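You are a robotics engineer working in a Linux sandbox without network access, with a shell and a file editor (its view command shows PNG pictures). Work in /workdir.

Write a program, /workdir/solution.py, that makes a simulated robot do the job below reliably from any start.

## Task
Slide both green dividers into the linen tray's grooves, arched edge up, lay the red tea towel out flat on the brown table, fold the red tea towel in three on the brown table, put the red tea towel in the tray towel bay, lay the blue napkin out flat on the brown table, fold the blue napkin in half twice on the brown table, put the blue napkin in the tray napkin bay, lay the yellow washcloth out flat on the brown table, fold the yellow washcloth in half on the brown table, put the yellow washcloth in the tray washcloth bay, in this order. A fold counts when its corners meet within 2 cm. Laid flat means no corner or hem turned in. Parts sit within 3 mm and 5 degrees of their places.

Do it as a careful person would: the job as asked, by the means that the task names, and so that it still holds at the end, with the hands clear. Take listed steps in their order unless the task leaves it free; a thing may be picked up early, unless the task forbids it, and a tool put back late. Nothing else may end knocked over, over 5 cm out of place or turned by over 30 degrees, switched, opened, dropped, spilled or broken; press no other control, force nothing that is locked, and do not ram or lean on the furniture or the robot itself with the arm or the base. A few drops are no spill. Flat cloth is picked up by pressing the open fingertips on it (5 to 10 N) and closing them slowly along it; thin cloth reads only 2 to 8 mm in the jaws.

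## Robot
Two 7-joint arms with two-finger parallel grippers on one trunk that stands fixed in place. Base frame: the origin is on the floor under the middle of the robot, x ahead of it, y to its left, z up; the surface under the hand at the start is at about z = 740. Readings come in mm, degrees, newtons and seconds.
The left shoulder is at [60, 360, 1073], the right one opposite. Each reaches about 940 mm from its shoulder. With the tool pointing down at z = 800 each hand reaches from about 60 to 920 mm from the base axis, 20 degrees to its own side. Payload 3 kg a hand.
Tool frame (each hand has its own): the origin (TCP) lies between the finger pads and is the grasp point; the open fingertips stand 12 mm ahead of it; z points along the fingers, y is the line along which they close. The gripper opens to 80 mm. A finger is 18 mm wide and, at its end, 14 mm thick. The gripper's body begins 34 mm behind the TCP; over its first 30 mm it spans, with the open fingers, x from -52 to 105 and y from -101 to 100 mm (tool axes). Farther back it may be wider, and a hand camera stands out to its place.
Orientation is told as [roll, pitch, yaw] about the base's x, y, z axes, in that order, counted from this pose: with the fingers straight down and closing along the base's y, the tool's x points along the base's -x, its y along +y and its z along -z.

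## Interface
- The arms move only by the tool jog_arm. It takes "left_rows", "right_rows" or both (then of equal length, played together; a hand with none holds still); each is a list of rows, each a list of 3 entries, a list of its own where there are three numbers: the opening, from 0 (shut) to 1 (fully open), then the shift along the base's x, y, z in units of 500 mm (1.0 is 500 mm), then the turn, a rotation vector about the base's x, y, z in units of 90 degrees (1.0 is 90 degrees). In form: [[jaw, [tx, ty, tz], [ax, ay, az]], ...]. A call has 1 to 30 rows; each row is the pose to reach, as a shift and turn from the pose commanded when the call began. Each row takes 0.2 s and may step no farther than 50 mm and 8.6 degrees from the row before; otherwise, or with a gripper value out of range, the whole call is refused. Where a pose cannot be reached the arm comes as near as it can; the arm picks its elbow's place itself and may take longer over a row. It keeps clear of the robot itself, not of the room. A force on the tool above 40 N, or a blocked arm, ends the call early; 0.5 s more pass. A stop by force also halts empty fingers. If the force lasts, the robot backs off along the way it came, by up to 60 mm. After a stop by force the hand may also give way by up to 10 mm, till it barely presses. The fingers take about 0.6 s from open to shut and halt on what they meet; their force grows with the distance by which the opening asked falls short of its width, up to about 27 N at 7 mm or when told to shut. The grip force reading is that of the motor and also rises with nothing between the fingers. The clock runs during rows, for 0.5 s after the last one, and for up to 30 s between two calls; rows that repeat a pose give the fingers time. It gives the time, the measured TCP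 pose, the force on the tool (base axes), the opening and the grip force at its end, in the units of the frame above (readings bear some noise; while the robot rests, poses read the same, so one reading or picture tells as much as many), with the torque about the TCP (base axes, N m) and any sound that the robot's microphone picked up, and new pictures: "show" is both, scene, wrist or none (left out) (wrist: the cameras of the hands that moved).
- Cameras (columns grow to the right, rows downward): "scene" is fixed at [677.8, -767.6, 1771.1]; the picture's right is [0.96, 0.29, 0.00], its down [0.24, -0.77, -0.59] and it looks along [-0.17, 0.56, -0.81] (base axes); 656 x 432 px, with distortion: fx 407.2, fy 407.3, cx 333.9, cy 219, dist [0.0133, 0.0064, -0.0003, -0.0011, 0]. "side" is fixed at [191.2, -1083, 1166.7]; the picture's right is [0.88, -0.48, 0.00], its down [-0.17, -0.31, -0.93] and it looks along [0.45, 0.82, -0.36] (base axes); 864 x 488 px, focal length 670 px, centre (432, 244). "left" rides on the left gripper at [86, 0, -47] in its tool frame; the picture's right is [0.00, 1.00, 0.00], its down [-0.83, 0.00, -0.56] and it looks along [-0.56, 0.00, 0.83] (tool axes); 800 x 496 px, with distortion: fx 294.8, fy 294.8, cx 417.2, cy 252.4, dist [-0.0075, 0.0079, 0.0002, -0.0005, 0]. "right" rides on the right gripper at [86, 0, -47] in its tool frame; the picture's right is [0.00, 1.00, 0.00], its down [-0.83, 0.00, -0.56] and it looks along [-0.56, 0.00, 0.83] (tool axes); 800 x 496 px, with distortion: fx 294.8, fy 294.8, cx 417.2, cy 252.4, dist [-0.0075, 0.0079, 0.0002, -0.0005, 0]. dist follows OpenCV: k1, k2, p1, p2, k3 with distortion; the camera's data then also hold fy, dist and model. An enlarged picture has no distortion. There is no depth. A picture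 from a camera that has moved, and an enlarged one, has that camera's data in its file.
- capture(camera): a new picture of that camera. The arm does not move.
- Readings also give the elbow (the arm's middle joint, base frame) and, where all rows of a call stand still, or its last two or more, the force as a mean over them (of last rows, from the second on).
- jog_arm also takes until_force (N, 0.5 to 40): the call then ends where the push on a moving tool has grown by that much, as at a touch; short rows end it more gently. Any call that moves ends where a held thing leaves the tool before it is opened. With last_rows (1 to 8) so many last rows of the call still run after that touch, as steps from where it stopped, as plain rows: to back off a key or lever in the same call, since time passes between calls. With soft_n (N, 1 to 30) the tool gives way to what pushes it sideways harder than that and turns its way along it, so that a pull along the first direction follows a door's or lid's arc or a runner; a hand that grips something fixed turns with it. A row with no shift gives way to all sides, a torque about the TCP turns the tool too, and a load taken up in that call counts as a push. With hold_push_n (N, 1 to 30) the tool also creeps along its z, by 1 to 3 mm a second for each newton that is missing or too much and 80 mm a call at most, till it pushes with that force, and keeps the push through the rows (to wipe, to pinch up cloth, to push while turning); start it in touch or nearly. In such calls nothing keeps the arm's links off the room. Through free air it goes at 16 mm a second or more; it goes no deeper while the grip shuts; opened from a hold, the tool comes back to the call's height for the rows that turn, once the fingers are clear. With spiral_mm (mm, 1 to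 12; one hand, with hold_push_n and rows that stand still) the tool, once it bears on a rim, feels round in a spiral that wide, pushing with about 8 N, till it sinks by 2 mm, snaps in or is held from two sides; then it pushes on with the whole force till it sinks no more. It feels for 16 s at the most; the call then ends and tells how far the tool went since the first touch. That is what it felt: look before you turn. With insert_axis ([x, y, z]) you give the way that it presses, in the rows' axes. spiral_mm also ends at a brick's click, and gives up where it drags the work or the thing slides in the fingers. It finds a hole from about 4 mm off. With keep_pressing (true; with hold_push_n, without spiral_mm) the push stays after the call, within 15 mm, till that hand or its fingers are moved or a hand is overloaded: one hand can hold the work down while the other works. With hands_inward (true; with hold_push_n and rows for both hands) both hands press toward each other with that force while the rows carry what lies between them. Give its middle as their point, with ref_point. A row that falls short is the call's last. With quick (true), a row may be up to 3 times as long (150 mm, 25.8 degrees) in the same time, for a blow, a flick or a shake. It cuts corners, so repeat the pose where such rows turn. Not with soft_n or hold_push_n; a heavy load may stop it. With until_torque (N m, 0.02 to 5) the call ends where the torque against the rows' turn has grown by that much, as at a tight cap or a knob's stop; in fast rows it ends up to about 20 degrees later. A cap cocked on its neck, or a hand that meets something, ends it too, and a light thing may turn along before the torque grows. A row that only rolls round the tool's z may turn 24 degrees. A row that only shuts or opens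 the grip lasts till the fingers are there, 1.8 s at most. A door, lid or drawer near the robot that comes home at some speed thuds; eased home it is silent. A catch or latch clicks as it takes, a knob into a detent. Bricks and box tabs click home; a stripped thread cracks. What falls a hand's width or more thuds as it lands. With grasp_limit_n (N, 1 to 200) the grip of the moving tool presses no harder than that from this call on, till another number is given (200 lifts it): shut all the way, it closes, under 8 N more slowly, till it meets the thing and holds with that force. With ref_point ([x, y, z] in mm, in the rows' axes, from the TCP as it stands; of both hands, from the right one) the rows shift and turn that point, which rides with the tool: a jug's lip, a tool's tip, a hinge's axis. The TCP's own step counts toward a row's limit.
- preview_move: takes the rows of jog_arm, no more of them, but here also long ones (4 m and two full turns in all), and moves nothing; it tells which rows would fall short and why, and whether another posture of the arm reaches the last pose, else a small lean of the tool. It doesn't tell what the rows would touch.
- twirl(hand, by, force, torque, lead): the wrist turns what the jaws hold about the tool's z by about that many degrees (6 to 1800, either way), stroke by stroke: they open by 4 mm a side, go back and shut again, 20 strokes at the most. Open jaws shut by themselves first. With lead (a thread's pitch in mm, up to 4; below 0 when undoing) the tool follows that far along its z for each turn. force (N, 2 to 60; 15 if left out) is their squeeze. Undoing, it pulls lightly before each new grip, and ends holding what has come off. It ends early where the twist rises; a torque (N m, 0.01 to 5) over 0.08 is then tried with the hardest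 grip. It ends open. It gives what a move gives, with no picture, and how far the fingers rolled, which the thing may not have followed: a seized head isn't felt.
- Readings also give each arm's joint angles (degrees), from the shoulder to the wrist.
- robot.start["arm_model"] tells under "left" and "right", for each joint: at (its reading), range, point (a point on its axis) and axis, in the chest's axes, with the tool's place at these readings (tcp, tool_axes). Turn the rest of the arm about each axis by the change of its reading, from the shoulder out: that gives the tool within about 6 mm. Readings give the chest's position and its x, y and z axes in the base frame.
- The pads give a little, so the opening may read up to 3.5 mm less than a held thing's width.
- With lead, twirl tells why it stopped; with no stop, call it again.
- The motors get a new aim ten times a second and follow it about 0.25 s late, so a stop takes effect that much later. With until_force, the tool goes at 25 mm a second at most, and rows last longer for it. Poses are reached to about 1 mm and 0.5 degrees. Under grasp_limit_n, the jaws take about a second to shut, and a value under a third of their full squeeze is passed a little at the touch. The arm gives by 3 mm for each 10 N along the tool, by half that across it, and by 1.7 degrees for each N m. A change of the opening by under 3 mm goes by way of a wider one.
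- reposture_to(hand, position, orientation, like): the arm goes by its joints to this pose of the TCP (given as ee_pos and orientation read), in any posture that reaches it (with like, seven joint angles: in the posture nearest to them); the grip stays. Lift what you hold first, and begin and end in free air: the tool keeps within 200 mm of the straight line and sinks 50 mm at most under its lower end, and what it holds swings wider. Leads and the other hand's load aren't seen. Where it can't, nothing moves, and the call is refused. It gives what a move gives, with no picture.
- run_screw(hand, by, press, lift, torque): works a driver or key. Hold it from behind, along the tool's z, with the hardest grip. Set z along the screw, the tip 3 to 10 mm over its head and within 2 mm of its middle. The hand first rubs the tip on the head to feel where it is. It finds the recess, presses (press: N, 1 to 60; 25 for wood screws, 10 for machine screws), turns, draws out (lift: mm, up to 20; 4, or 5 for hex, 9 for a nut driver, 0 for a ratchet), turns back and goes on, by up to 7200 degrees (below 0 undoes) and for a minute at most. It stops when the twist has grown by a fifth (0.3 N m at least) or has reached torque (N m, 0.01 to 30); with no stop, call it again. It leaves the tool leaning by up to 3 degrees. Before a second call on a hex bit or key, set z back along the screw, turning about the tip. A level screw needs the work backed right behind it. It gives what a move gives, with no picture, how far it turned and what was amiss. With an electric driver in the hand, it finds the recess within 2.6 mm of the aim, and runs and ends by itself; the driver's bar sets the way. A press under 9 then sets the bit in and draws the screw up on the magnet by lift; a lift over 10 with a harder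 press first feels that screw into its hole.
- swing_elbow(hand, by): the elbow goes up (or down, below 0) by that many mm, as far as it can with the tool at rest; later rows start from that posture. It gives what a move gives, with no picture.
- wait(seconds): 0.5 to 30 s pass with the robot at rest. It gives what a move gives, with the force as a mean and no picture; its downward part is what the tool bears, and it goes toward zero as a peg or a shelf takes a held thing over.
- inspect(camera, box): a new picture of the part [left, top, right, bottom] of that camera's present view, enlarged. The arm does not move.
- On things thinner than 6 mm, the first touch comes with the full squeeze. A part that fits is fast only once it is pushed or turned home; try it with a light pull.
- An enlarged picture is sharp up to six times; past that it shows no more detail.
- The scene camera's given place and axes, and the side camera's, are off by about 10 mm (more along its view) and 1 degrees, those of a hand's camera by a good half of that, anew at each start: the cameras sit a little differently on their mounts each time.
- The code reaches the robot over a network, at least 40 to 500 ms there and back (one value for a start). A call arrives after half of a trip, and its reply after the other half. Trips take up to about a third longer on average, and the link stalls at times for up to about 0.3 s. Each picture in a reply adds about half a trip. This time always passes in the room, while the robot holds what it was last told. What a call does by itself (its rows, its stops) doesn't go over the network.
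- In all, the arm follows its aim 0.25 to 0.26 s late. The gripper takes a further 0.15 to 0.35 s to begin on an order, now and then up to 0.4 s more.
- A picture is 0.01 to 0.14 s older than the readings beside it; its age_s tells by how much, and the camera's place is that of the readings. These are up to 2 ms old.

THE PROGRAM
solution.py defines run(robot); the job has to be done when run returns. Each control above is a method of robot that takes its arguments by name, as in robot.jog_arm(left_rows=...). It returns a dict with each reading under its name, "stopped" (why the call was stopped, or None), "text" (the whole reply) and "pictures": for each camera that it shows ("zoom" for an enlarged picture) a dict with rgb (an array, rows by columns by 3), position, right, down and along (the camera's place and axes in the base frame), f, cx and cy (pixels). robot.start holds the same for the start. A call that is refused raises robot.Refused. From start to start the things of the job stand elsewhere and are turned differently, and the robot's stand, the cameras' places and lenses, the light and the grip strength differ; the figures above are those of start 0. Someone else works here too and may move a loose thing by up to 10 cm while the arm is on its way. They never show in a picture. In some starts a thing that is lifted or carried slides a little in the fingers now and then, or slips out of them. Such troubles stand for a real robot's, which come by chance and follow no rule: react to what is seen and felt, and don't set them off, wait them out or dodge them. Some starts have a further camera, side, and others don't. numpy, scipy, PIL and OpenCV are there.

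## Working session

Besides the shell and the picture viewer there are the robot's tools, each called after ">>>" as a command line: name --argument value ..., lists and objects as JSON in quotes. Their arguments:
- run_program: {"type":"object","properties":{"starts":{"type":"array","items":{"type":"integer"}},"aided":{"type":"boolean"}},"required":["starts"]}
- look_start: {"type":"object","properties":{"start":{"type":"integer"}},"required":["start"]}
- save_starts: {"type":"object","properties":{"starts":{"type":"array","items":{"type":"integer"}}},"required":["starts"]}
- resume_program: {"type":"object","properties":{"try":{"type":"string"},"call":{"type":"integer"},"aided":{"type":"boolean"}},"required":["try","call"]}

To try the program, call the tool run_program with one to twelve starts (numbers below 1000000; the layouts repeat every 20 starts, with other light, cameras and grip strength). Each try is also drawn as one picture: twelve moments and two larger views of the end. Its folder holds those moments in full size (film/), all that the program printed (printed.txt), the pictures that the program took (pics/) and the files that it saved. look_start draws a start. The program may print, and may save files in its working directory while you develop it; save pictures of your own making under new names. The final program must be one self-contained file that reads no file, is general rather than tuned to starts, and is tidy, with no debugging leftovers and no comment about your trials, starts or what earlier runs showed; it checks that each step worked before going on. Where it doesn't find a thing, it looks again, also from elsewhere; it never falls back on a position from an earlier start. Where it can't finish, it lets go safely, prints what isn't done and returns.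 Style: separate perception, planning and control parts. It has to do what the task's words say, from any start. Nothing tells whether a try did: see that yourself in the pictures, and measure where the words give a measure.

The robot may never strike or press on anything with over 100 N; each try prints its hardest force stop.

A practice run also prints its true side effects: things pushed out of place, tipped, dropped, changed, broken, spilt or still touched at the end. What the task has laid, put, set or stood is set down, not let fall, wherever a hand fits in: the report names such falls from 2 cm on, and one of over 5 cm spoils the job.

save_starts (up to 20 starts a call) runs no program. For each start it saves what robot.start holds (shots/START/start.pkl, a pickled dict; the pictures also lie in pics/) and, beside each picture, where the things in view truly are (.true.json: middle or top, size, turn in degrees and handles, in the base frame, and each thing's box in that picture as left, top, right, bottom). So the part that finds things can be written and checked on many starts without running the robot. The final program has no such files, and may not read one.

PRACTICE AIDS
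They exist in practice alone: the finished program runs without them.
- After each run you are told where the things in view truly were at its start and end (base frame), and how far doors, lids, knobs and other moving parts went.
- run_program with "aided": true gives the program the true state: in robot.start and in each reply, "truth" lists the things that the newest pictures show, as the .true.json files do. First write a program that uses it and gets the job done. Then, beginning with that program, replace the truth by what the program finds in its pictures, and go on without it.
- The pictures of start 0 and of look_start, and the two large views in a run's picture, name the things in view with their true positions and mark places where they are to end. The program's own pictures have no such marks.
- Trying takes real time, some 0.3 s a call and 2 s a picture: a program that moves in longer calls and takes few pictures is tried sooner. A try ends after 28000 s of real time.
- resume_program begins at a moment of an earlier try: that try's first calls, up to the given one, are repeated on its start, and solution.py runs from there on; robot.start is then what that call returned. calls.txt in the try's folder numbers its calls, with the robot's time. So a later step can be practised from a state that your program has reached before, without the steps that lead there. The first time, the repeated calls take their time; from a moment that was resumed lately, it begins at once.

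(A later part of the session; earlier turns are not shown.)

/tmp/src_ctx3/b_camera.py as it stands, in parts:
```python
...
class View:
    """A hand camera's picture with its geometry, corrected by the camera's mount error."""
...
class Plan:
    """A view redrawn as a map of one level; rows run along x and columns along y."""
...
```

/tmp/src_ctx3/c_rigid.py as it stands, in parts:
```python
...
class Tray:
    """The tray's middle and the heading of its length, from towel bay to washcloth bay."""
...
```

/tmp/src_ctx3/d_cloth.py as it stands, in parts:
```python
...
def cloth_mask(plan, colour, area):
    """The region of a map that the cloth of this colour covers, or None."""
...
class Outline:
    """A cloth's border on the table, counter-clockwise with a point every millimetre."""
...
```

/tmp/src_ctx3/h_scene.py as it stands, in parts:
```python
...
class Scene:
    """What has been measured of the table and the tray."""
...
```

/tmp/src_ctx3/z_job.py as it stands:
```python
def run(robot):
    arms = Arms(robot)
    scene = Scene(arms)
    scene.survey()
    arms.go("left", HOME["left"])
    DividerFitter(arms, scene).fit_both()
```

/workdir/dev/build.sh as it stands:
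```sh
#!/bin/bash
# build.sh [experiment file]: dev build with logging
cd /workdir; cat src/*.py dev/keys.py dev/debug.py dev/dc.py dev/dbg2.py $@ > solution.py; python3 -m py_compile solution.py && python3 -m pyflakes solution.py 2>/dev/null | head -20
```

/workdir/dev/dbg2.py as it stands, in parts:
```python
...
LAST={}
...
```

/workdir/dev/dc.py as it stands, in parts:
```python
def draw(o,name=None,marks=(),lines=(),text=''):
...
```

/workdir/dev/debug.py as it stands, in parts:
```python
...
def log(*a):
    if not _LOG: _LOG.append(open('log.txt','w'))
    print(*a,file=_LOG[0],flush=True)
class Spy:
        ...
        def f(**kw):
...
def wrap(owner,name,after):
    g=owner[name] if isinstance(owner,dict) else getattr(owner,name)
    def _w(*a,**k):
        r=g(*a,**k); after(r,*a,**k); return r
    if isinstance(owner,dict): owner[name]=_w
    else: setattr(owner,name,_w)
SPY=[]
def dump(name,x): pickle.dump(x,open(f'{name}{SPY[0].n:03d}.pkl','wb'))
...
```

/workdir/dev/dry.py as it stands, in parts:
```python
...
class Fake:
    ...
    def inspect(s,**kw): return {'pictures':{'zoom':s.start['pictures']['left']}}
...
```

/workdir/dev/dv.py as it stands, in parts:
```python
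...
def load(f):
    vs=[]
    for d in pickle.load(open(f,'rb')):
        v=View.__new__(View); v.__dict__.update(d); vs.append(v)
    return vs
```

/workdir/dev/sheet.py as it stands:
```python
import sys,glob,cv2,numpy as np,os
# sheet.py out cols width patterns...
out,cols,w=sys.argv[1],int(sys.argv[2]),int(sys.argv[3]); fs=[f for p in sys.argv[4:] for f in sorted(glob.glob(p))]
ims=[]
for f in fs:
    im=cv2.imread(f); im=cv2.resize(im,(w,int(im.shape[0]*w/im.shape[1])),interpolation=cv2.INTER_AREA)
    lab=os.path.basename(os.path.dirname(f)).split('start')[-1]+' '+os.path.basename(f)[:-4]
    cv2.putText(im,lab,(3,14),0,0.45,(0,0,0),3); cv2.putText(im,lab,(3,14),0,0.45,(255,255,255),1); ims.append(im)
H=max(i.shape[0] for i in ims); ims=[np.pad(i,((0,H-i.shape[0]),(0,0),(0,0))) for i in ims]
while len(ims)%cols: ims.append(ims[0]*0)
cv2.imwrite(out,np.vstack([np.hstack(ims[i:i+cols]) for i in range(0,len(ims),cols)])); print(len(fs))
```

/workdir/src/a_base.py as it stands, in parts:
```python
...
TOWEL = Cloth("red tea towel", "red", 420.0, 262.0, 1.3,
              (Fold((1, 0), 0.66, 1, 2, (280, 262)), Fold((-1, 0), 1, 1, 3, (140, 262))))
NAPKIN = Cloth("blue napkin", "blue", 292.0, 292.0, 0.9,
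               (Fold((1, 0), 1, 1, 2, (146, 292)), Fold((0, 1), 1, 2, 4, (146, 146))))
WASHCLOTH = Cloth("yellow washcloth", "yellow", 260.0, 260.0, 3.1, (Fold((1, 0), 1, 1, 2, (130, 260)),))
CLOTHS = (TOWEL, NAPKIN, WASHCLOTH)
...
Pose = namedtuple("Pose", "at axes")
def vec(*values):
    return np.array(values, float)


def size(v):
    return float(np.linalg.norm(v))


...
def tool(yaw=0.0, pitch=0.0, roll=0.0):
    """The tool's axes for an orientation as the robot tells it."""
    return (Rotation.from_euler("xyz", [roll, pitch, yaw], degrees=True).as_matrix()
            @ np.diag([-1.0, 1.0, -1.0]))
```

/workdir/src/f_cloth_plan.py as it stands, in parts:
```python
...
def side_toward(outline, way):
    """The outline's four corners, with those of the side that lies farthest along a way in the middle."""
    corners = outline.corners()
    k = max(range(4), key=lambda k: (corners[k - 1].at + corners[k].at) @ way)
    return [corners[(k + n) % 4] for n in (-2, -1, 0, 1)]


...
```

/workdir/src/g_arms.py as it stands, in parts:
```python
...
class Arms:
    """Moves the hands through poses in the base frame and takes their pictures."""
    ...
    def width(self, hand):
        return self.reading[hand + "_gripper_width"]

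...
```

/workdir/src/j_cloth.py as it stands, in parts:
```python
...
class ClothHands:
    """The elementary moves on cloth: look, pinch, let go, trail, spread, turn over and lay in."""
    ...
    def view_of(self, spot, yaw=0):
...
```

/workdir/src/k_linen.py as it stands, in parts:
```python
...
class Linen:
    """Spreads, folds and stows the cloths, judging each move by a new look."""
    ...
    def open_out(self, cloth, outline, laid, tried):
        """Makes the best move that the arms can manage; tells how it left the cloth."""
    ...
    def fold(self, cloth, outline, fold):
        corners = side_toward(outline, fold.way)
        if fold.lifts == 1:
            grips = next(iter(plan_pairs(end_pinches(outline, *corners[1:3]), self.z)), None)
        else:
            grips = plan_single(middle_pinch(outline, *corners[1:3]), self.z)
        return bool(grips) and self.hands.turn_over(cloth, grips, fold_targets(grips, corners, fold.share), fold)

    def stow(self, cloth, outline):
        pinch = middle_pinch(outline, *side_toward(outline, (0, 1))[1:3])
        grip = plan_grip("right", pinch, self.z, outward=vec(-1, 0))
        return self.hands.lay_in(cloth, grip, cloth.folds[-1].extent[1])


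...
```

```bash
cd /workdir && cat src/i_dividers.py; for f in dev/keys.py dev/debug.py dev/dc.py dev/dbg2.py dev/x4.py dev/x3.py dev/dry.py dev/dv.py dev/e.sh; do echo "#### $f"; cat $f | cut -c1-400; done; cat /tmp/d2.py
```

```text
# ======================================================================================
# Control: the dividers
# ======================================================================================

class DividerFitter:
    """Takes the dividers from wherever they are and slides them into the grooves."""

    HEIGHT, ZOOM = 260, 0.72

    def __init__(self, arms, scene):
        self.arms, self.scene = arms, scene
        self.floor_z = scene.table_z + TRAY_FLOOR
        self.rim_z = scene.table_z + TRAY_RIM
        self.carry_z = self.rim_z + 35
        self.clear_spot = vec(scene.near_x + 160, -20)
        self.filled = []
        self.hints = [spot for spot, _ in GreenShapes(scene.first_views["right"]).patches(self.rim_z)]

    def fit_both(self):
        for side in (1, -1):
            for attempt in range(10):
                occupants = self.look_at_groove(side, attempt)
                if occupants is None:
                    continue
                if any(is_seated(divider, self.scene.tray, side, self.floor_z) for divider in occupants):
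                    self.filled.append(side)
                    break
                held = self.take(occupants[0] if occupants else self.find_loose())
                if held:
                    self.insert(held, side)
            else:
                raise Unfinished("a divider would not go into its groove")

    # Looking.

    def measure(self, spot, angle, view=None, variant=0):
        """The dividers near a spot, from a view straight down and one from either side."""
        target, yaw = lifted(spot, self.rim_z), 90 + angle % 180
        view = view or self.arms.view_from("right", overhead("right", target, self.HEIGHT, yaw), self.ZOOM)
        slanted = [viewpoint(target, self.HEIGHT, yaw + flip, pitch)
                   for flip in (0, 180) for pitch in ((10, 54), (54, 10))[variant % 2]]
        slanted = min(slanted, key=lambda pose: (not feasible("right", pose), reach_margin("right", pose) < 40))
        return find_dividers([view, self.arms.view_from("right", slanted, self.ZOOM)], self.rim_z - 10)

    def look_at_groove(self, side, variant):
        """The dividers in or over a groove; None if something green there can't be made out."""
        view = self.scene.view_tray(lambda tray: tray.groove(side), self.HEIGHT, self.ZOOM)
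        tray = self.scene.tray
        line = lifted(tray.place(np.stack(np.meshgrid(side * GROOVE_AT + np.arange(-6, 7, 3),
                                                      np.arange(-140, 141, 4)), -1)), self.rim_z)
        if GreenShapes(view).share(line.reshape(-1, 3)) < 0.02:
            return []
        found = self.measure(tray.groove(side), tray.angle + 90, view, variant)
        return [divider for divider in found if self.is_loose(divider)] or None

    def is_loose(self, divider):
        return not any(is_seated(divider, self.scene.tray, side, self.floor_z) for side in self.filled)

    def loose_patches(self, view):
        tray = self.scene.tray
        return [(spot, angle) for spot, angle in GreenShapes(view).patches(self.rim_z)
                if size(spot - view.at[:2]) < 420
                and not any(size(spot - tray.groove(side)) < 20
                            and abs(toward(angle) @ tray.along) < 0.06 for side in self.filled)]

    def find_loose(self):
        """The pose of a divider that is in no groove yet; a standing one if there is one."""
        places = self.hints[:1] + [self.clear_spot + (220, -120), self.scene.tray.middle, self.clear_spot]
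        for variant, place in enumerate(places):
            view = self.arms.view_from("right", overhead("right", lifted(place, self.rim_z), 330, 180))
            for spot in sorted(self.loose_patches(view), key=lambda patch: size(patch[0] - place) > 120):
                found = list(filter(self.is_loose, self.measure(*spot, variant=variant)))
                if found:
                    found.sort(key=lambda divider: (not is_standing(divider), divider.at[0]))
                    self.hints = [divider.at[:2] for divider in found[1:]]
                    if self.scene.rest_y is None:
                        self.scene.rest_y = rest_border(found)
                    return found[0]
        raise Unfinished("a divider was not found")

    # Handling.

    def grip(self, hand, grasp, divider, opening):
        """Closes a hand on the divider; gives the divider's pose in the tool's frame, or None."""
        arms = self.arms
        arms.move({hand: [raised(grasp, 110), Step(*raised(grasp, 45), opening)]}, hold=1)
        arms.settle(hand, raised(grasp, 45), within=1.5)
        if arms.go(hand, grasp, step=6, hold=1, until_force=8) or size(arms.pose(hand).at - grasp.at) < 5:
            arms.go(hand, opening=0, hold=2)
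            if arms.width(hand) > 6:
                return held_pose(arms.pose(hand), divider, arms.width(hand))
        self.let_go(hand, opening)
        return None

    def let_go(self, hand, opening):
        self.arms.go(hand, opening=opening, hold=1)
        self.arms.rise([hand], 90)

    def lift(self, hand, divider):
        """Raises the held divider clear of rest and tray; False if it slipped out."""
        foot_z = (divider.at + divider_corners() @ divider.axes.T)[:, 2].min()
        self.arms.rise([hand], max(self.carry_z - foot_z, 20), step=20, hold=1)
        return self.still_held(hand)

    def still_held(self, hand):
        if self.arms.width(hand) > 6:
            return True
        self.hints.insert(0, self.arms.pose(hand).at[:2])
        self.arms.rise([hand], 60)
        return False

    def take(self, divider):
        """Gets a divider upright into the right hand, or at least one step nearer to that."""
        table_z = self.scene.table_z
        if is_standing(divider):
            held = self.grip("right", top_grasp(divider), divider, 30)
            return held if held and self.lift("right", divider) else None
        if abs(divider.axes[2, 0]) > 0.99 and size(divider.at[:2] - self.clear_spot) < 40:
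            grasp = end_grasp(divider, table_z)
            if feasible("left", grasp) and grasp.axes[0, 1] > 0.7:
                return self.hand_over(divider, grasp)
        grasp = crosswise_grasp(divider, table_z)
        goal = divider_on_table(divider, self.clear_spot, table_z)
        grasp = min((grasp, flipped(grasp)), key=lambda pose: max(
            abs(twist("right", pose)), abs(twist("right", compose(goal, compose(inverse(divider), pose))))))
        held = self.grip("right", grasp, divider, 76)
        if held and self.lift("right", divider):
            self.set_down(held)
        return None

    def set_down(self, held):
        """Puts the right hand's divider on the bare table, to be measured and taken anew."""
        arms = self.arms
        goal = divider_on_table(compose(arms.pose("right"), held), self.clear_spot, self.scene.table_z)
        pose = compose(goal, inverse(held))
        arms.move({"right": [raised(pose, 110), raised(pose, 60)]})
        if self.still_held("right"):
            arms.go("right", raised(pose, 4), step=6, until_force=4)
            arms.push_down("right", 5, 8)
            self.let_go("right", min(arms.width("right") + 30, FULL_OPENING))
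            self.hints.insert(0, self.clear_spot)

    def hand_over(self, divider, grasp):
        """The left hand stands a flat divider up in the air, and the right takes it from above."""
        arms = self.arms
        arms.go("right", Pose(lifted(self.clear_spot + (60, -300), self.rim_z + 250), tool(90)))
        held, taken = self.grip("left", grasp, divider, 76), None
        if held and self.lift("left", divider):
            offer = Pose(lifted(self.clear_spot + (110, 92), self.scene.table_z + 150), tool(-90, 0, 90))
            arms.move({"left": [Step(offer.at + (-60, 0, 20)), offer]}, hold=1)
            if self.still_held("left"):
                upright = compose(arms.pose("left"), held)
                take = top_grasp(upright, shifts=(40,))
                taken = self.grip("right", take, upright, 40)
                if not taken:
                    arms.go("right", HOME["right"])
                    arms.move({"left": [Step(offer.at + (-60, 0, 20), grasp.axes), raised(grasp, 15)]})
                    arms.push_down("left", 5, 8)
                arms.go("left", opening=FULL_OPENING, hold=1)
                arms.go("left", Pose(arms.aim["left"].at - 70 * arms.aim["left"].axes[:, 2], None))
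        arms.move({"left": [raised(arms.aim["left"], 80), HOME["left"]]})
        return taken

    def insert(self, held, side):
        """Sets the divider's right end into its groove, levels it and lets it slide home."""
        arms, tray = self.arms, self.scene.tray
        sense = np.sign(compose(arms.pose("right"), held).axes[1, 1])

        def hand_at(shift, foot, tilt):
            return compose(divider_over_groove(tray, side, sense, shift, self.rim_z + foot, tilt),
                           inverse(held))

        arms.move({"right": [hand_at(2, self.carry_z - self.rim_z, 0), hand_at(2, 14, 3)]}, hold=1)
        if not self.still_held("right"):
            return
        arms.settle("right", hand_at(2, 14, 3))
        arms.move({"right": [hand_at(2, 2, 3), hand_at(-1, 2, 3), hand_at(-1, -2, 1.5), hand_at(-0.5, -6, 0)]},
                  step=3, soft_n=4)
        arms.push_down("right", 9, 12, soft_n=3)
        if not self.still_held("right"):
            return
        if arms.pose("right").at[2] - hand_at(0, self.floor_z - self.rim_z, 0).at[2] < 12:
            self.let_go("right", 30)
        else:
            arms.rise(["right"], 70, step=15)
            self.set_down(held)
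#### dev/keys.py
KEYS={0: (525, -180), 1: (478, -216), 2: (470, -249), 3: (536, -213), 4: (522, -206), 5: (550, -297), 6: (629, -230), 7: (615, -296), 8: (564, -305), 9: (498, -179), 10: (511, -266), 11: (559, -203), 12: (603, -265), 13: (614, -231), 14: (658, -238), 15: (625, -206), 16: (514, -193), 17: (597, -324), 18: (495, -273), 19: (501, -213)}
#### dev/debug.py
# ---- dev harness
import pickle, sys, traceback, os
np.set_printoptions(precision=1,suppress=True,linewidth=200)
_LOG=[]
def log(*a):
    if not _LOG: _LOG.append(open('log.txt','w'))
    print(*a,file=_LOG[0],flush=True)
class Spy:
    def __init__(s,r): s.r=r; s.start=r.start; s.Refused=r.Refused; s.n=0; s.T={}
    def __getattr__(s,name):
        def f(**kw):
            try: r=getattr(s.r,name)(**kw); s.n+=1
            except s.Refused as e: log('   REFUSED',name,str(e)[:200]); raise
            for t in r.get('truth') or []: s.T[t['name']]=t
            who=[]; fr=sys._getframe(1)
            while fr and len(who)<2:
                c=fr.f_code.co_name
                if c not in ('move','go','rise','view','picture','view_from','f','<listcomp>','<dictcomp>') and not c.startswith('_'): who.append(c)
                fr=fr.f_back
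            if 'left_ee_pos' in r:
                hs=[h for h in HANDS if h+'_rows' in kw] or HANDS
                log(f"[{s.n}] {'<'.join(who)} t={r['t']:.1f}",*[k[:4] for k in kw if 'rows' not in k],('STOP '+r['stopped'][8:100]) if r['stopped'] else '',*[f"{h[0]}:{r[h+'_ee_pos']}{r[h+'_orientation']} F{np.array(r[h+'_contact_force'])} w{r[h+'_gripper_width']} J{[round(a) for a in r[h+'_joint angles']]} E{[round(a) for a in r[h+'_elbow']]}".replace(', ',',') for h in hs],*[(k+str(r[k]))[:150] 
            else: log(f"[{s.n}] {name} {'<'.join(who)}")
            return r
        return f
def which(robot):
    return min(KEYS,key=lambda k:size(vec(*KEYS[k])-robot.start['right_ee_pos'][:2]))
def wrap(owner,name,after):
    g=owner[name] if isinstance(owner,dict) else getattr(owner,name)
    def _w(*a,**k):
        r=g(*a,**k); after(r,*a,**k); return r
    if isinstance(owner,dict): owner[name]=_w
    else: setattr(owner,name,_w)
SPY=[]
def dump(name,x): pickle.dump(x,open(f'{name}{SPY[0].n:03d}.pkl','wb'))
def _fd(r,views,z):
    for p in r: log('    DIV',p.at,'yaw %.1f'%((heading(p.axes[:,1]))%180-90),'arch',p.axes[:,2]*57.3)
wrap(globals(),'find_dividers',_fd)
wrap(globals(),'fit_tray',lambda r,*a: log('    TRAY',r and (r.middle,round(r.angle,2))))
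_run=run
def run(robot):
    s=Spy(robot); SPY.append(s)
    try: EXP(s,which(robot)) if 'EXP' in globals() else _run(s)
    except Exception: log(traceback.format_exc()); print(traceback.format_exc()[-300:])
#### dev/dc.py
def draw(o,name=None,marks=(),lines=(),text=''):
    im=o.plan.rgb[:,:,::-1].copy(); im[~o.plan.seen]//=3
    P=lambda xy: tuple(int(v) for v in np.round(o.plan.pixel(xy)))
    cv2.polylines(im,[np.round(o.plan.pixel(o.points)).astype(np.int32)],True,(0,255,0),1)
    for c in o.tips:
        cv2.circle(im,P(c.at),3,(255,255,0),1)
        if c.trueness>0.05 or c.angle<80: cv2.putText(im,f"{c.angle:.0f}/{c.trueness:.1f}",tuple(np.array(P(c.at-c.inward*20))-[30,-5]),0,0.55,(255,255,255),1,cv2.LINE_AA)
    for p in marks: cv2.circle(im,P(p),7,(255,0,255),2)
    for a,b in lines: cv2.line(im,P(a),P(b),(255,0,255),3)
    q=np.array(P(o.centre))+300; im=np.pad(im,((300,300),(300,300),(0,0)))[q[1]-250:q[1]+250,q[0]-280:q[0]+280].copy()
    cv2.putText(im,text,(5,490),0,0.8,(0,0,0),4,cv2.LINE_AA); cv2.putText(im,text,(5,490),0,0.8,(255,255,255),2,cv2.LINE_AA)
    if name: cv2.imwrite(name,im)
    return im
def tile(ims,cols,w):
    ims=[cv2.resize(i,(w,w*ims[0].shape[0]//ims[0].shape[1]),interpolation=cv2.INTER_AREA) for i in ims]
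    ims+=[ims[0]*0]*(-len(ims)%cols)
    return np.vstack([np.hstack(ims[k:k+cols]) for k in range(0,len(ims),cols)])
#### dev/dbg2.py
# ---- cloth dev hooks
def snap(arms,hands,tag):
    for h in hands:
        p=SPY[0].r.inspect(camera=h,box=[267,230,567,416])['pictures']['zoom']
        cv2.imwrite(f'f{SPY[0].n:03d}_{tag}_{h[0]}.jpg',cv2.resize(p['rgb'][:,:,::-1],(400,248),interpolation=cv2.INTER_AREA))
def far_snap(at,tag,half=230):
    "zoom of the fixed cameras round a place; refreshes the truth"
    for cam in ('scene','side'):
        c=SPY[0].start['pictures'].get(cam)
        if not c: continue
        d=at-vec(*c['position']); z=d@c['along']; u=c['cx']+c['f']*(d@c['right'])/z; v=c['cy']+c['f']*(d@c['down'])/z; r=c['f']*half/z
        H,W=c['rgb'].shape[:2]; u=np.clip(u,r*1.2,W-r*1.2); v=np.clip(v,r,H-r)
        p=SPY[0].inspect(camera=cam,box=[int(u-r*1.2),int(v-r),int(u+r*1.2),int(v+r)])['pictures']['zoom']
        cv2.imwrite(f's{SPY[0].n:03d}_{tag}_{cam}.jpg',cv2.resize(p['rgb'][:,:,::-1],(480,400),interpolation=cv2.INTER_AREA))
LAST={}
def _looked(o,s,cloth):
    c=o.corners(); sides=[round(size(c[k].at-c[k-1].at)) for k in range(4)]
    H=find_hems(o,cloth)
    log('   LOOK',cloth.colour,'area %.3f'%(o.area/cloth.length/cloth.width),'sides',sides,'true',[round(t.trueness,2) for t in c],'hems',[round(h.score,2) for h in H[:3]],'at',o.centre)
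    LAST.update(o=o,name=f'o{SPY[0].n:03d}{cloth.colour[0]}.jpg',text=' '.join(map(str,sides)))
    draw(o,LAST['name'],text=LAST['text'])
    if SAVE: pickle.dump((cv2.imencode('.png',o.plan.rgb)[1],o.plan.origin,np.packbits(o.plan.seen),cloth.colour,s.scene.near_x,s.scene.wall_y),open(f'p{SPY[0].n:03d}.pkl','wb'))
SAVE=True; SNAP=False
wrap(ClothHands,'look',_looked)
_hold=ClothHands.holding
def _holding(s,hands):
    LAST['w']=[s.arms.width(h) for h in hands]; return _hold(s,hands)
ClothHands.holding=_holding
def _pinched(r,s,grips,*a,**k):
    who=sys._getframe(2).f_code.co_name; P=[g.pinch for g in grips.values()]
    log('   PINCH',who,r,LAST.get('w'))
    if 'o' in LAST: draw(LAST['o'],LAST['name'],marks=[p.at for p in P],lines=[(p.at,p.at-30*p.inward) for p in P],text=LAST['text']+' '+who[:6]+('' if r else ' X'))
    if who in ('turn_over','lay_in') and LAST.get('snap'):
        snap(s.arms,list(grips),'pinch')
wrap(ClothHands,'pinch',_pinched)
def quick_scene(robot):
    arms=Arms(robot); scene=Scene(arms); scene.survey()
    arms.go("left", HOME["left"]); DividerFitter(arms, scene).fit_both()
    log('scene',scene.table_z,scene.near_x,scene.wall_y,scene.rest_y)
    return arms,scene
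def truth(cloth,tag=''):
    t=SPY[0].T.get(cloth.name); log('   TRUTH',tag,cloth.colour,{k:v for k,v in (t or {}).items() if k not in('name','box')})
#### dev/x4.py
def rect(x0,x1,y0,y1):
    p=Plan.__new__(Plan); p.origin=vec(100,-300); p.cell=1.; st=np.arange(860.); p.xy=p.origin+np.stack(np.meshgrid(st,st,indexing='ij'),-1); p.seen=np.ones((860,860),bool); p.rgb=np.zeros((860,860,3),np.uint8)
    return Outline(p,(p.xy[...,0]>x0)&(p.xy[...,0]<x1)&(p.xy[...,1]>y0)&(p.xy[...,1]<y1))
def EXP(robot,key):
    arms=Arms(robot); sc=Scene(arms); sc.table_z,sc.near_x,sc.wall_y,sc.rest_y,sc.tray=820,300,628,-30,Tray((625,-480),0)
    Arms.DRIFT=[999,25][key%2]
    L=Linen.__new__(Linen); L.arms,L.scene,L.z=arms,sc,820; H=L.hands=ClothHands(arms,sc); y=-10
    H.holding=lambda h:True; H.SWEEP,H.STEPWISE=1,0; arms.view=lambda *a:None
    mv=arms.move
    def move(paths,**k):
        if 'hold_push_n' in k: return True
        return mv(paths,**k)
    arms.move=move
    if key==0:
        for rows in ([[1,[0,0,-0.1],[0,0,0]],[1,[0.1,0,-0.1],[0,0,0.5]]],[[1,[0,0,-0.1],[0,0,0]],[1,[-0.1,-0.8,-0.1],[0,0,0]],[1,[1.1,0,-0.1],[0,0,0]]]):
            r=robot.r.preview_move(left_rows=rows,right_rows=[[1,[0,0,0],[0,0,0]]]*len(rows)); log({k:v for k,v in r.items() if k!='pictures'})
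    for _ in range(2):
      for f in (lambda:L.draw_out(TOWEL,rect(400,520,250,400),None),lambda:L.open_out(TOWEL,rect(342,600,y,y+415),'hem'),lambda:L.fold(TOWEL,rect(342,760,y,y+260),vec(1,0),.655,1),
              lambda:L.fold(TOWEL,rect(342,627,y,y+260),vec(-1,0),1,1.5),lambda:L.stow(WASHCLOTH,rect(342,472,y,y+260),2)):
        H.view_of(vec(500,130)); f()
#### dev/x3.py
def EXP(robot,key):
    global BITE,is_flat
    var=(key//3)%4
    BITE,ClothHands.OPENING,ClothHands.SWEEP,ClothHands.STEPWISE=[(30,40,1,1),(30,40,0,1),(38,48,1,1),(30,40,1,0)][var]
    arms,scene=quick_scene(robot); L=Linen(arms,scene); H=L.hands
    order=list(CLOTHS[key%3:]+CLOTHS[:key%3]); L.waiting=order[:]
    LAST['snap']=1; n={}
    H.mark=lambda what: far_snap(arms.pose('right').at-(0,0,120 if what!='laid' else 0),what)
    lk=ClothHands.look
    def look(s,c):
        n[c]=n.get(c,0)+1
        if n[c]>17: raise Unfinished('enough')
        return lk(s,c)
    ClothHands.look=look
    def is_flat(o,c):
        cs=o.corners(); b=o.box(); sides=sorted([size(b[0]-b[1]),size(b[1]-b[2])])
        ok=min(t.trueness for t in cs)>0.2 and o.area>0.94*sides[0]*sides[1] and sides[0]>0.93*c.width and sides[1]>0.9*c.length
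        return ok and (c is not TOWEL or np.ptp(b[:,0])>np.ptp(b[:,1]))
    for cloth in order:
        try:
            o=L.flatten(cloth); truth(cloth,'flat'); n[cloth]=0
            steps={TOWEL:[((1,0),0.655,1),((-1,0),1,1.5)],NAPKIN:[((1,0),1,1),((0,1),1,2)],WASHCLOTH:[((1,0),1,1)]}[cloth]
            for way,share,layers in steps:
                for _ in range(2):
                    ok=L.fold(cloth,o,vec(*way),share,layers); H.places[cloth]=o.centre; o=H.look(cloth); truth(cloth,'fold')
                    log('NOTE',LAST['text'])
                    if ok: break
            for _ in range(2):
                if L.stow(cloth,o,{TOWEL:3,NAPKIN:4,WASHCLOTH:2}[cloth]): break
                o=H.look(cloth)
            bay=scene.tray.bay(CLOTHS.index(cloth))
            v=arms.view_from('right',overhead('right',lifted(bay,750),330,180),0.72); truth(cloth,'bay')
            pickle.dump(v.__dict__,open(f'bay_{cloth.colour}.pkl','wb'))
            cv2.imwrite(f'b{SPY[0].n:03d}{cloth.colour[0]}.jpg',Plan(v,bay,190,755).rgb[:,:,::-1])
        except Unfinished as e:
            log('Unfinished:',e)
            if cloth is order[-1]: break
            n[cloth]=0; o=H.look(cloth)
            g=plan_grip('left',Pinch(o.centre,vec(1,0)),740)
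            if g: H.shift(cloth,{'left':g},vec(400,-170))
        L.waiting.remove(cloth)
#### dev/dry.py
# dry run of the cloth moves against a perfect fake robot, on a saved outline
import sys,pickle,glob,numpy as np
src=open('/workdir/solution.py').read(); exec(src)
os.chdir('/tmp')
class Fake:
    Refused=Exception
    def __init__(s):
        s.start=pickle.load(open('/workdir/shots/0/start.pkl','rb')); s.r=dict(s.start); s.P={h:Pose(vec(*s.start[h+'_ee_pos']),tool()) for h in HANDS}; s.worst=[]
    def inspect(s,**kw): return {'pictures':{'zoom':s.start['pictures']['left']}}
    def jog_arm(s,**kw):
        n=0
        for h in HANDS:
            rows=kw.get(h+'_rows')
            if not rows: continue
            b=s.P[h]; prev=b; n=len(rows); assert n<=30
            for j,t,a in rows:
                p=Pose(b.at+500*vec(*t),Rotation.from_rotvec(vec(*a)*90,degrees=True).as_matrix()@b.axes)
                assert 0<=j<=1 and size(p.at-prev.at)<=50 and angle_of(p.axes@prev.axes.T)<=8.6,(j,size(p.at-prev.at),angle_of(p.axes@prev.axes.T)); prev=p
                if reach_margin(h,p)<3 or abs(twist(h,p))>158: s.worst.append((sys._getframe(3).f_code.co_name,h,p.at.round(),round(reach_margin(h,p)),round(twist(h,p))))
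            s.P[h]=p; s.r[h+'_ee_pos']=p.at.tolist(); s.r[h+'_orientation']=Rotation.from_matrix(p.axes@np.diag([-1.,1,-1])).as_euler('xyz',degrees=True).tolist(); s.r[h+'_gripper_width']=max(80*j,2)
        s.r['t']+=0.2*n+0.8; s.r['stopped']=None
        return dict(s.r)
if __name__=='__main__':
  C={c.colour:c for c in CLOTHS}
  for f in sorted(glob.glob('/workdir/runs/005_start*/p*.pkl'))[::3]:
    fk=Fake(); sp=Spy(fk); SPY[:]=[sp]; arms=Arms(sp); sc=Scene(arms); sc.table_z,sc.near_x,sc.wall_y,sc.rest_y,sc.tray=740,300,628,-30,Tray((625,-480),0)
    p,m,c,off,colour=pickle.load(open(f,'rb')); sc.first_views['left']=View(p,m); L=Linen(arms,sc); cl=C[colour]
    o=L.hands.outline_in(View(p,m),cl,c); L.hands.view_of(o.centre); t0=fk.r['t']
    r=L.open_out(cl,o,'trail'); t1=fk.r['t']
    if o.area>0.85*cl.length*cl.width: L.fold(cl,o,vec(1,0),1,1)
    print(f[18:],colour,r,round(t1-t0),round(fk.r['t']-t1),len(fk.worst),min(fk.worst,key=lambda w:w[3]) if fk.worst else '')
#### dev/dv.py
import sys,pickle,glob
src=''.join(open(f).read() for f in sorted(glob.glob('/workdir/src/*.py')))
exec(src)
np.set_printoptions(precision=2,suppress=True,linewidth=200)
def load(f):
    vs=[]
    for d in pickle.load(open(f,'rb')):
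        v=View.__new__(View); v.__dict__.update(d); vs.append(v)
    return vs
#### dev/e.sh
#!/bin/bash
W=${W:-2500} /workdir/dev/ev.sh $@ | sed -E 's/turn_over/F/g; s/spread/S/g; s/trail/T/g; s/shift/sh/g; s/STOP\[[0-9]*\]left/!/g; s/(REACH\[[0-9]+\]) (REACH\[[0-9]+\] )+/\1+ /g; s/(STOP\[[0-9]+\]\?) (STOP\[[0-9]+\]\? )+/\1+ /g'
exec(open('/workdir/dev/dry.py').read().replace("__name__=='__main__'","0"))
import time
far_snap=lambda *a,**k:None
snap=lambda *a,**k:None
def rect(x0,x1,y0,y1):
    class P: pass
    p=Plan.__new__(Plan); p.origin=vec(100,-300); p.cell=1.; st=np.arange(860.); p.xy=p.origin+np.stack(np.meshgrid(st,st,indexing='ij'),-1); p.seen=np.ones((860,860),bool); p.rgb=np.zeros((860,860,3),np.uint8)
    return Outline(p,(p.xy[...,0]>x0)&(p.xy[...,0]<x1)&(p.xy[...,1]>y0)&(p.xy[...,1]<y1))
for ry in (-55,-25,16):
  fk=Fake(); sp=Spy(fk); SPY[:]=[sp]; arms=Arms(sp); sc=Scene(arms); sc.table_z,sc.near_x,sc.wall_y,sc.rest_y,sc.tray=740,300,628,ry,Tray((625,-480),0)
  sc.first_views['left']=View(fk.start['pictures']['left']); L=Linen(arms,sc); y=ry+20
  def T(name,f):
    t0=fk.r['t']; c=time.time(); fk.worst=[]; r=f(); print(ry,name,r,round(fk.r['t']-t0),round(time.time()-c,1),len(fk.worst),fk.worst[:1],end=' | ')
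  T('towel long',lambda:L.open_out(TOWEL,rect(342,617,y,y+430),'hem'))
  T('towel1',lambda:L.fold(TOWEL,rect(342,772,y,y+275),vec(1,0),.655,1))
  T('towel2',lambda:L.fold(TOWEL,rect(342,627,y,y+275),vec(-1,0),1,1.5))
  T('stow',lambda:L.stow(TOWEL,rect(484,627,y,y+275),3))
  T('nap1',lambda:L.fold(NAPKIN,rect(342,634,y,y+292),vec(1,0),1,1))
  T('nap2',lambda:L.fold(NAPKIN,rect(342,488,y,y+292),vec(0,1),1,2))
  T('stow',lambda:L.stow(NAPKIN,rect(342,488,y,y+146),4))
  T('stow',lambda:L.stow(WASHCLOTH,rect(342,472,y,y+260),2))
  T('trail',lambda:L.draw_out(TOWEL,rect(400,520,250,400),None)); print()
```

```bash
cd /workdir && cat dev/ev.sh; grep -n "log(f\"\[" dev/debug.py | cut -c380-; ls runs | tr '\n' ' '; ls runs/010_start0 | tr '\n' ' '; grep -h -A3 "fall short\|preview" runs/011_start0/log.txt | cut -c1-700 | head
```

```text
#!/bin/bash
# ev.sh run starts... : compact cloth events
r=$1; shift
for s in $@; do echo "== $s"; sed -n '/^scene/,$p' runs/${r}_start$s/log.txt | python3 -c "
import sys,re
out=[];reach=0
for l in sys.stdin:
    l=l.strip()
    if l.startswith('LOOK'):
        m=re.match(r'LOOK (\w)\w+ area (\S+) sides (\[.*?\]) true (\[.*?\]) hems \[([\d.]*)',l); a=float(m[2])
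        out.append(f'{m[1]}{a:.2f}'+(''))
    elif l.startswith('PINCH'): out.append(l[6:].replace('True ','').replace(' ','').replace('False','X'))
    elif 'out of reach' in l: out.append('REACH'+l.split()[0])
    elif 'STOP' in l and 'changed by' not in l: out.append('STOP'+l.split()[0]+('force' if 'limit' in l else 'left' if 'left the' in l else '?'))
    elif l.startswith('NOTE') : out.append('{'+l[5:]+'}')
    elif 'Unfinished:' in l or 'Error' in l: out.append(l[-70:])
    m=re.search(r' t=([\d.]+)',l)
    if m: t=m[1]
print(' '.join(out)[-${W:-900}:],'t='+t)"; done
],*[(k+str(r[k]))[:150] for k in r if 'reach' in k or 'sound' in k or 'short' in k])

002_start0 003_start1 003_start12 003_start13 003_start2 003_start4 003_start8 004_start0 004_start10 004_start11 004_start5 004_start6 004_start7 005_start0 005_start10 005_start11 005_start15 005_start16 005_start17 005_start19 005_start2 005_start5 005_start6 005_start7 005_start9 006_start5 007_start0 007_start10 007_start13 007_start16 007_start18 007_start2 007_start4 007_start5 007_start6 007_start7 007_start8 007_start9 008_start0 008_start1 008_start11 008_start12 008_start14 008_start15 008_start17 008_start19 008_start3 008_start7 008_start8 008_start9 009_start0 009_start1 009_start10 009_start11 009_start2 009_start3 009_start4 009_start5 009_start6 009_start7 009_start8 009_start9 010_start0 010_start1 010_start10 010_start11 010_start2 010_start3 010_start4 010_start5 010_start6 010_start7 010_start8 010_start9 011_start0 011_start1 b517y.jpg bay_yellow.pkl calls.txt f487_pinch_l.jpg f487_pinch_r.jpg f494_pinch_l.jpg f494_pinch_r.jpg f503_pinch_r.jpg film film.png log.txt o059b.jpg o067r.jpg o076y.jpg o084r.jpg o094r.jpg o104r.jpg o114r.jpg o125r.jpg o136r.jpg o145r.jpg o154r.jpg o164r.jpg o173r.jpg o180r.jpg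 o189r.jpg o198r.jpg o205r.jpg o216r.jpg o226r.jpg o236r.jpg o244b.jpg o253b.jpg o262b.jpg o273b.jpg o283b.jpg o294b.jpg o304b.jpg o313b.jpg o325b.jpg o335b.jpg o343b.jpg o354b.jpg o363b.jpg o373b.jpg o382b.jpg o391b.jpg o401b.jpg o409y.jpg o419y.jpg o429y.jpg o440y.jpg o454y.jpg o471y.jpg o481y.jpg o489y.jpg o499y.jpg p059.pkl p067.pkl p076.pkl p084.pkl p094.pkl p104.pkl p114.pkl p125.pkl p136.pkl p145.pkl p154.pkl p164.pkl p173.pkl p180.pkl p189.pkl p198.pkl p205.pkl p216.pkl p226.pkl p236.pkl p244.pkl p253.pkl p262.pkl p273.pkl p283.pkl p294.pkl p304.pkl p313.pkl p325.pkl p335.pkl p343.pkl p354.pkl p363.pkl p373.pkl p382.pkl p391.pkl p401.pkl p409.pkl p419.pkl p429.pkl p440.pkl p454.pkl p471.pkl p481.pkl p489.pkl p499.pkl pics printed.txt s505_hang_scene.jpg s506_hang_side.jpg s509_in_scene.jpg s510_in_side.jpg s512_laid_scene.jpg s513_laid_side.jpg solution.py {'stopped': None, 'text': 'left hand would fall short: row 2, 3 (row 2: joint 1 at its end (1 is at the shoulder); short by 90.0 mm and 0.0 degrees; no clear posture reaches the last pose from here)', 'left hand would fall short': 'row 2, 3 (row 2: joint 1 at its end (1 is at the shoulder); short by 90.0 mm and 0.0 degrees; no clear posture reaches the last pose from here)', 'truth': [{'name': 'tray divider', 'centre': [779.0, -143.0, 771.0], 'size': [10.0, 292.0, 52.0], 'yaw': 1.0, 'tilt': 0, 'foot_top_z': [745.0, 797.0]}, {'name': 'tray divider', 'centre': [827.0, -142.0, 771.0], 'size': [10.0, 292.0, 52.0], 'yaw': 1.0, 'tilt': 0, 'foot_top_z': [745.0, 797.0]}, {'name': 'red tea towel', 'c
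[1] travel<work t=3.0  l:[584.6,130.0,1243.6][0.1,23.9,0.0] F[0.5 1.1 0.3] w79.8 J[12,23,11,59,6,120,26] E[253,302,1331] r:[299.9,-482.2,1086.9][0.2,-0.1,45.1] F[-1.4  0.5  0.7] w80.0 J[1,-59,-24,160,-20,78,-52] E[-174,-399,1300]
[2] travel<work t=5.6  l:[409.8,389.9,957.2][-0.3,0.0,45.2] F[-1.  -0.4 -1.3] w40.1 J[-6,-24,1,162,1,42,39] E[5,352,1396]
[3] pinch<trail t=7.4  l:[408.1,389.6,846.0][0.1,0.1,45.0] F[-0.3  0.1 -0.5] w40.1 J[-7,-3,2,165,0,18,40] E[126,365,1395]
```

```bash
cd /workdir && python3 - <<'E'
s=open('dev/dbg2.py').read()
a=s.index("LAST={}"); b=s.index("def quick_scene")
new='''LAST={}
def _looked(o,s,cloth):
    c=side_toward(o,(1,0)); sides=[round(size(c[k].at-c[k-1].at)) for k in range(4)]
    log('   LOOK',cloth.colour,'area %.3f'%(o.area/cloth.length/cloth.width),'sides',sides,'true',[round(t.trueness,2) for t in c],'hems [] at',o.centre)
    LAST.update(o=o,name=f'o{SPY[0].n:03d}{cloth.colour[0]}.jpg',text=' '.join(map(str,sides))+' '+LAST.pop('tag',''))
    draw(o,LAST['name'],text=LAST['text'])
    if SAVE: pickle.dump((cv2.imencode('.png',o.plan.rgb)[1],o.plan.origin,np.packbits(o.plan.seen),cloth.colour,s.scene.near_x,s.scene.wall_y),open(f'p{SPY[0].n:03d}.pkl','wb'))
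SAVE=True
wrap(ClothHands,'look',_looked)
_hold=ClothHands.holding
def _holding(s,cloth,hands):
    LAST['w']=[s.arms.width(h) for h in hands]; return _hold(s,cloth,hands)
ClothHands.holding=_holding
def _pinched(r,s,cloth,grips,*a,**k):
    who=sys._getframe(2).f_code.co_name; P=[g.pinch for g in grips.values()]
    log('   PINCH',who,r,LAST.pop('w',None))
    if 'o' in LAST: draw(LAST['o'],LAST['name'],marks=[p.at for p in P],lines=[(p.at,p.at-30*p.inward) for p in P],text=LAST['text']+' '+who[:6]+('' if r else ' X'))
wrap(ClothHands,'pinch',_pinched)
'''
open('dev/dbg2.py','w').write(s[:a]+new+s[b:])
s=open('dev/dry.py').read()
s=s.replace("    def jog_arm(s,**kw):","""    def capture(s,**kw): return s.inspect()
    def preview_move(s,**kw): return {'text':'ok'}
    def reposture_to(s,hand,position,orientation,like):
        r,p,y=orientation; s.P[hand]=Pose(vec(*position),tool(y,p,r)); s.r[hand+'_ee_pos']=position; s.r[hand+'_orientation']=orientation; s.r['t']+=2.5; s.r['stopped']=None
        return dict(s.r)
    def jog_arm(s,**kw):""").replace("max(80*j,2)","max(80*j,3)")
s=s[:s.index("if __name__")]+'''
def rect(x0,x1,y0,y1):
    p=Plan.__new__(Plan); p.origin=vec(100,-300); p.cell=1.; st=np.arange(860.); p.xy=p.origin+np.stack(np.meshgrid(st,st,indexing='ij'),-1); p.seen=np.ones((860,860),bool); p.rgb=np.zeros((860,860,3),np.uint8)
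    return Outline(p,(p.xy[...,0]>x0)&(p.xy[...,0]<x1)&(p.xy[...,1]>y0)&(p.xy[...,1]<y1))
C={c.colour:c for c in CLOTHS}
def loadp(f):
    png,origin,seen,colour,nx,wy=pickle.load(open(f,'rb'))
    p=Plan.__new__(Plan); p.origin=origin; p.cell=1.; st=np.arange(860.); p.xy=p.origin+np.stack(np.meshgrid(st,st,indexing='ij'),-1)
    p.seen=np.unpackbits(seen)[:860*860].reshape(860,860)>0; p.rgb=cv2.imdecode(png,1)
    x,y=np.moveaxis(p.xy,-1,0); area=(x>nx+3)&(x<nx+690)&(y<wy-4)&(y>-310)
    return p,area,C[colour]
def loado(f):
    p,area,c=loadp(f); m=cloth_mask(p,c.colour,area); return (None if m is None else Outline(p,m)),c
def fake(ry=-30):
    fk=Fake(); sp=Spy(fk); SPY[:]=[sp]; arms=Arms(sp); sc=Scene(arms); sc.table_z,sc.near_x,sc.wall_y,sc.rest_y,sc.tray=740,300,628,ry,Tray((625,-480),0)
    sc.first_views['left']=View(fk.start['pictures']['left']); return fk,Linen(arms,sc)
'''
open('dev/dry.py','w').write(s)
E
dev/build.sh && cat > /tmp/d2.py <<'E'
exec(open('/workdir/dev/dry.py').read())
import time
ClothHands.left_behind=lambda *a:False
for ry in (-55,-25,16):
  fk,L=fake(ry); y=ry+33
  def T(name,f):
    L.hands.view_of(vec(500,130))
    t0=fk.r['t']; c=time.time(); fk.worst=[]; r=f(); print(ry,name,r,round(fk.r['t']-t0),round(time.time()-c,1),len(fk.worst),fk.worst[:1])
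  T('towel long',lambda:L.open_out(TOWEL,rect(342,604,y,y+420),None,[]))
  T('towel1',lambda:L.fold(TOWEL,rect(355,775,y,y+262),TOWEL.folds[0]))
  T('towel2',lambda:L.fold(TOWEL,rect(355,635,y,y+262),TOWEL.folds[1]))
  T('stow',lambda:L.stow(TOWEL,rect(495,635,y,y+262)))
  T('nap1',lambda:L.fold(NAPKIN,rect(380,672,y,y+292),NAPKIN.folds[0]))
  T('nap2',lambda:L.fold(NAPKIN,rect(380,526,y,y+292),NAPKIN.folds[1]))
  T('stow',lambda:L.stow(NAPKIN,rect(380,526,y,y+146)))
  T('stow',lambda:L.stow(WASHCLOTH,rect(380,510,y,y+260)))
  T('trail',lambda:L.open_out(TOWEL,rect(400,520,250,400),None,[])); print()
E
python3 /tmp/d2.py
```

```text
-55 towel long Laid(kind='hem', spots=array([[382. , 238.5],
       [382. ,  -6.5]]), beliefs=[0.9965335826644636, 0.9965335826644636]) 27 0.6 0 []
-55 towel1 True 20 0.4 0 []
-55 towel2 True 20 0.4 0 []
-55 stow True 33 0.3 0 []
-55 nap1 True 20 0.4 0 []
-55 nap2 True 18 0.2 0 []
-55 stow True 30 0.3 0 []
-55 stow True 34 0.3 0 []
-55 trail Laid(kind='trail', spots=array([[435. , 337.5]]), beliefs=[0.9965335826644636]) 26 0.3 0 []

-25 towel long Laid(kind='hem', spots=array([[382. , 268.5],
       [382. ,  23.5]]), beliefs=[0.9965328558735133, 0.9965335826644635]) 26 0.7 0 []
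-25 towel1 True 20 0.5 0 []
-25 towel2 True 20 0.4 0 []
-25 stow True 33 0.3 0 []
-25 nap1 True 20 0.5 0 []
-25 nap2 True 18 0.2 0 []
-25 stow True 30 0.2 0 []
-25 stow True 34 0.4 0 []
-25 trail Laid(kind='trail', spots=array([[435. , 337.5]]), beliefs=[0.9965335826644636]) 26 0.4 0 []

16 towel long Laid(kind='hem', spots=array([[382. , 309.5],
       [382. ,  64.5]]), beliefs=[0.9965328558735133, 0.9965335826644635]) 26 0.7 0 []
16 towel1 True 20 0.5 0 []
16 towel2 True 20 0.4 0 []Traceback (most recent call last):
  File "/tmp/d2.py", line 12, in <module>
    T('stow',lambda:L.stow(TOWEL,rect(495,635,y,y+262)))
    ~^^^^^^^^^^^^^^^^^^^^^^^^^^^^^^^^^^^^^^^^^^^^^^^^^^^
  File "/tmp/d2.py", line 8, in T
    t0=fk.r['t']; c=time.time(); fk.worst=[]; r=f(); print(ry,name,r,round(fk.r['t']-t0),round(time.time()-c,1),len(fk.worst),fk.worst[:1])
                                                ~^^
  File "/tmp/d2.py", line 12, in <lambda>
    T('stow',lambda:L.stow(TOWEL,rect(495,635,y,y+262)))
                    ~~~~~~^^^^^^^^^^^^^^^^^^^^^^^^^^^^^
  File "<string>", line 1760, in stow
  File "<string>", line 1661, in lay_in
  File "<string>", line 1533, in peel
  File "<string>", line 1475, in hover
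AttributeError: 'NoneType' object has no attribute 'pose'
```

```bash
cd /workdir && grep -B3 "^NOTE" runs/010_start*/log.txt | grep LOOK | cut -c1-150 | sed 's/runs.010_//' | head -30; ls runs/010_start*/b*.jpg
```

```text
start0/log.txt-   LOOK yellow area 0.974 sides [262, 256, 257, 248] true [0.74, 0.84, 0.94, 0.96] hems [0.89, 0.89, 0.85] at [480.1  97.1]
start0/log.txt-   LOOK yellow area 0.542 sides [260, 134, 263, 137] true [0.89, 0.64, 0.81, 0.88] hems [0.86, 0.72] at [426.   98.7]
start10/log.txt-   LOOK blue area 0.497 sides [279, 142, 300, 138] true [0.01, 0.93, 1.0, 0.57] hems [0.9, 0.4, 0.02] at [430.7 115.1]
start10/log.txt-   LOOK blue area 0.329 sides [202, 140, 147, 169] true [0.01, 0.94, 0.08, 0.0] hems [0.02, 0.02, 0.01] at [418.4  66.8]
start10/log.txt-   LOOK yellow area 1.004 sides [258, 260, 256, 260] true [0.81, 0.7, 1.0, 0.94] hems [0.96, 0.9, 0.89] at [483.8  82.9]
start10/log.txt-   LOOK yellow area 0.521 sides [260, 132, 255, 133] true [0.56, 0.65, 0.9, 0.99] hems [0.83, 0.8] at [428.6  82.2]
start10/log.txt-   LOOK red area 0.575 sides [255, 268, 263, 252] true [0.94, 0.96, 0.91, 0.69] hems [0.91, 0.89, 0.71] at [488.5 101.1]
start10/log.txt-   LOOK red area 0.251 sides [266, 117, 257, 101] true [0.04, 0.97, 0.35, 0.0] hems [0.68, 0.06, 0.02] at [565.2 101.6]
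start2/log.txt-   LOOK yellow area 0.520 sides [273, 128, 267, 122] true [1.0, 0.92, 0.62, 0.49] hems [0.76, 0.66] at [418.6 109.2]
start2/log.txt-   LOOK blue area 0.499 sides [288, 138, 289, 143] true [0.16, 0.94, 0.95, 0.61] hems [0.93, 0.43] at [424.6 104.9]
start2/log.txt-   LOOK blue area 0.230 sides [132, 134, 130, 152] true [0.19, 0.96, 0.97, 0.71] hems [0.0, 0.0] at [421.3  25.9]
start3/log.txt-   LOOK red area 0.594 sides [240, 265, 260, 272] true [0.0, 0.92, 0.98, 1.0] hems [0.98, 0.89, 0.23] at [495.1 122.6]
start3/log.txt-   LOOK red area 0.241 sides [263, 99, 257, 103] true [0.61, 0.94, 0.01, 0.77] hems [0.56, 0.48, 0.28] at [559.8 104.6]
start3/log.txt-   LOOK blue area 0.970 sides [291, 280, 284, 275] true [0.85, 0.71, 0.59, 0.79] hems [0.76, 0.75, 0.64] at [500.9 127.6]
start3/log.txt-   LOOK blue area 0.963 sides [291, 278, 280, 270] true [0.89, 0.48, 0.46, 0.8] hems [0.8, 0.67, 0.56] at [506.4 131.4]
start3/log.txt-   LOOK blue area 0.480 sides [130, 284, 142, 295] true [0.77, 0.02, 0.83, 0.9] hems [0.82, 0.54, 0.03] at [502.9  68.8]
start3/log.txt-   LOOK yellow area 0.527 sides [268, 130, 266, 128] true [1.0, 0.56, 0.82, 0.47] hems [0.65, 0.63] at [418.4 123.3]
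start4/log.txt-   LOOK blue area 0.478 sides [290, 143, 304, 127] true [0.02, 0.87, 0.75, 1.0] hems [0.73, 0.66, 0.18] at [435.7 189.6]
start4/log.txt-   LOOK blue area 0.307 sides [195, 143, 144, 148] true [0.15, 0.99, 0.21, 0.99] hems [0.11, 0.0, 0.0] at [437.7 152.3]
start4/log.txt-   LOOK yellow area 0.534 sides [272, 129, 262, 127] true [0.09, 0.63, 0.62, 0.97] hems [0.52, 0.49] at [435.4 169.2]
start5/log.txt-   LOOK yellow area 0.516 sides [246, 138, 255, 144] true [0.36, 0.99, 0.95, 0.86] hems [0.88, 0.57, 0.22] at [423.6 110.4]
start5/log.txt-   LOOK blue area 0.463 sides [283, 143, 289, 127] true [0.69, 0.99, 0.94, 0.48] hems [0.97, 0.6] at [435.6 117.7]
start5/log.txt-   LOOK blue area 0.327 sides [208, 142, 155, 156] true [0.79, 0.95, 0.19, 0.05] hems [0.08, 0.0, 0.0] at [424.6  75.2]
start6/log.txt-   LOOK red area 0.552 sides [244, 256, 265, 243] true [0.54, 0.75, 1.0, 0.0] hems [0.89, 0.56, 0.27] at [465.1 117. ]
start6/log.txt-   LOOK red area 0.281 sides [267, 126, 268, 120] true [0.95, 0.71, 0.73, 0.83] hems [0.87, 0.69, 0.0] at [528.2 116.9]
start6/log.txt-   LOOK yellow area 0.537 sides [261, 134, 256, 133] true [0.87, 0.93, 0.35, 0.57] hems [0.74, 0.65] at [403.4 113.2]
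start7/log.txt-   LOOK blue area 0.505 sides [283, 140, 297, 141] true [0.16, 0.97, 0.61, 0.57] hems [0.81, 0.44, 0.04] at [411.1 135.7]
start7/log.txt-   LOOK blue area 0.256 sides [129, 145, 149, 154] true [0.05, 0.83, 0.99, 0.72] hems [0.0, 0.0, 0.0] at [418.1  57.8]
start7/log.txt-   LOOK yellow area 0.526 sides [258, 134, 249, 133] true [0.44, 0.98, 0.92, 0.54] hems [0.83, 0.4] at [421.5 107.5]
start8/log.txt-   LOOK yellow area 0.538 sides [272, 128, 275, 130] true [0.94, 0.92, 0.85, 0.88] hems [0.78, 0.74] at [402.5  93.2]
runs/010_start0/b517y.jpg
runs/010_start10/b121b.jpg
runs/010_start10/b201y.jpg
runs/010_start10/b325r.jpg
runs/010_start2/b119y.jpg
runs/010_start2/b347b.jpg
runs/010_start3/b242r.jpg
runs/010_start3/b318b.jpg
runs/010_start3/b407y.jpg
runs/010_start4/b133b.jpg
runs/010_start4/b222y.jpg
runs/010_start5/b154y.jpg
runs/010_start5/b377b.jpg
runs/010_start6/b166r.jpg
runs/010_start6/b393y.jpg
runs/010_start7/b147b.jpg
runs/010_start7/b230y.jpg
runs/010_start9/b509y.jpg
```

```bash
cd /workdir && python3 - <<'E'
import glob,re,subprocess
fs=[]
for s in (10,3,6,2,7):
    L=open(f'runs/010_start{s}/log.txt').read().split('\n'); n=None
    for i,l in enumerate(L):
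        m=re.match(r'\[(\d+)\]',l)
        if m: n=int(m[1])
        if l.startswith('   LOOK') and any(x.startswith('NOTE') for x in L[i:i+4]) and 'yellow' not in l:
            fs+=glob.glob(f'runs/010_start{s}/o{n:03d}*.jpg')
print(len(fs))
subprocess.run(['python3','dev/sheet.py','v/a.png','4','400']+fs[:12])
E
```

```text
12
15
```

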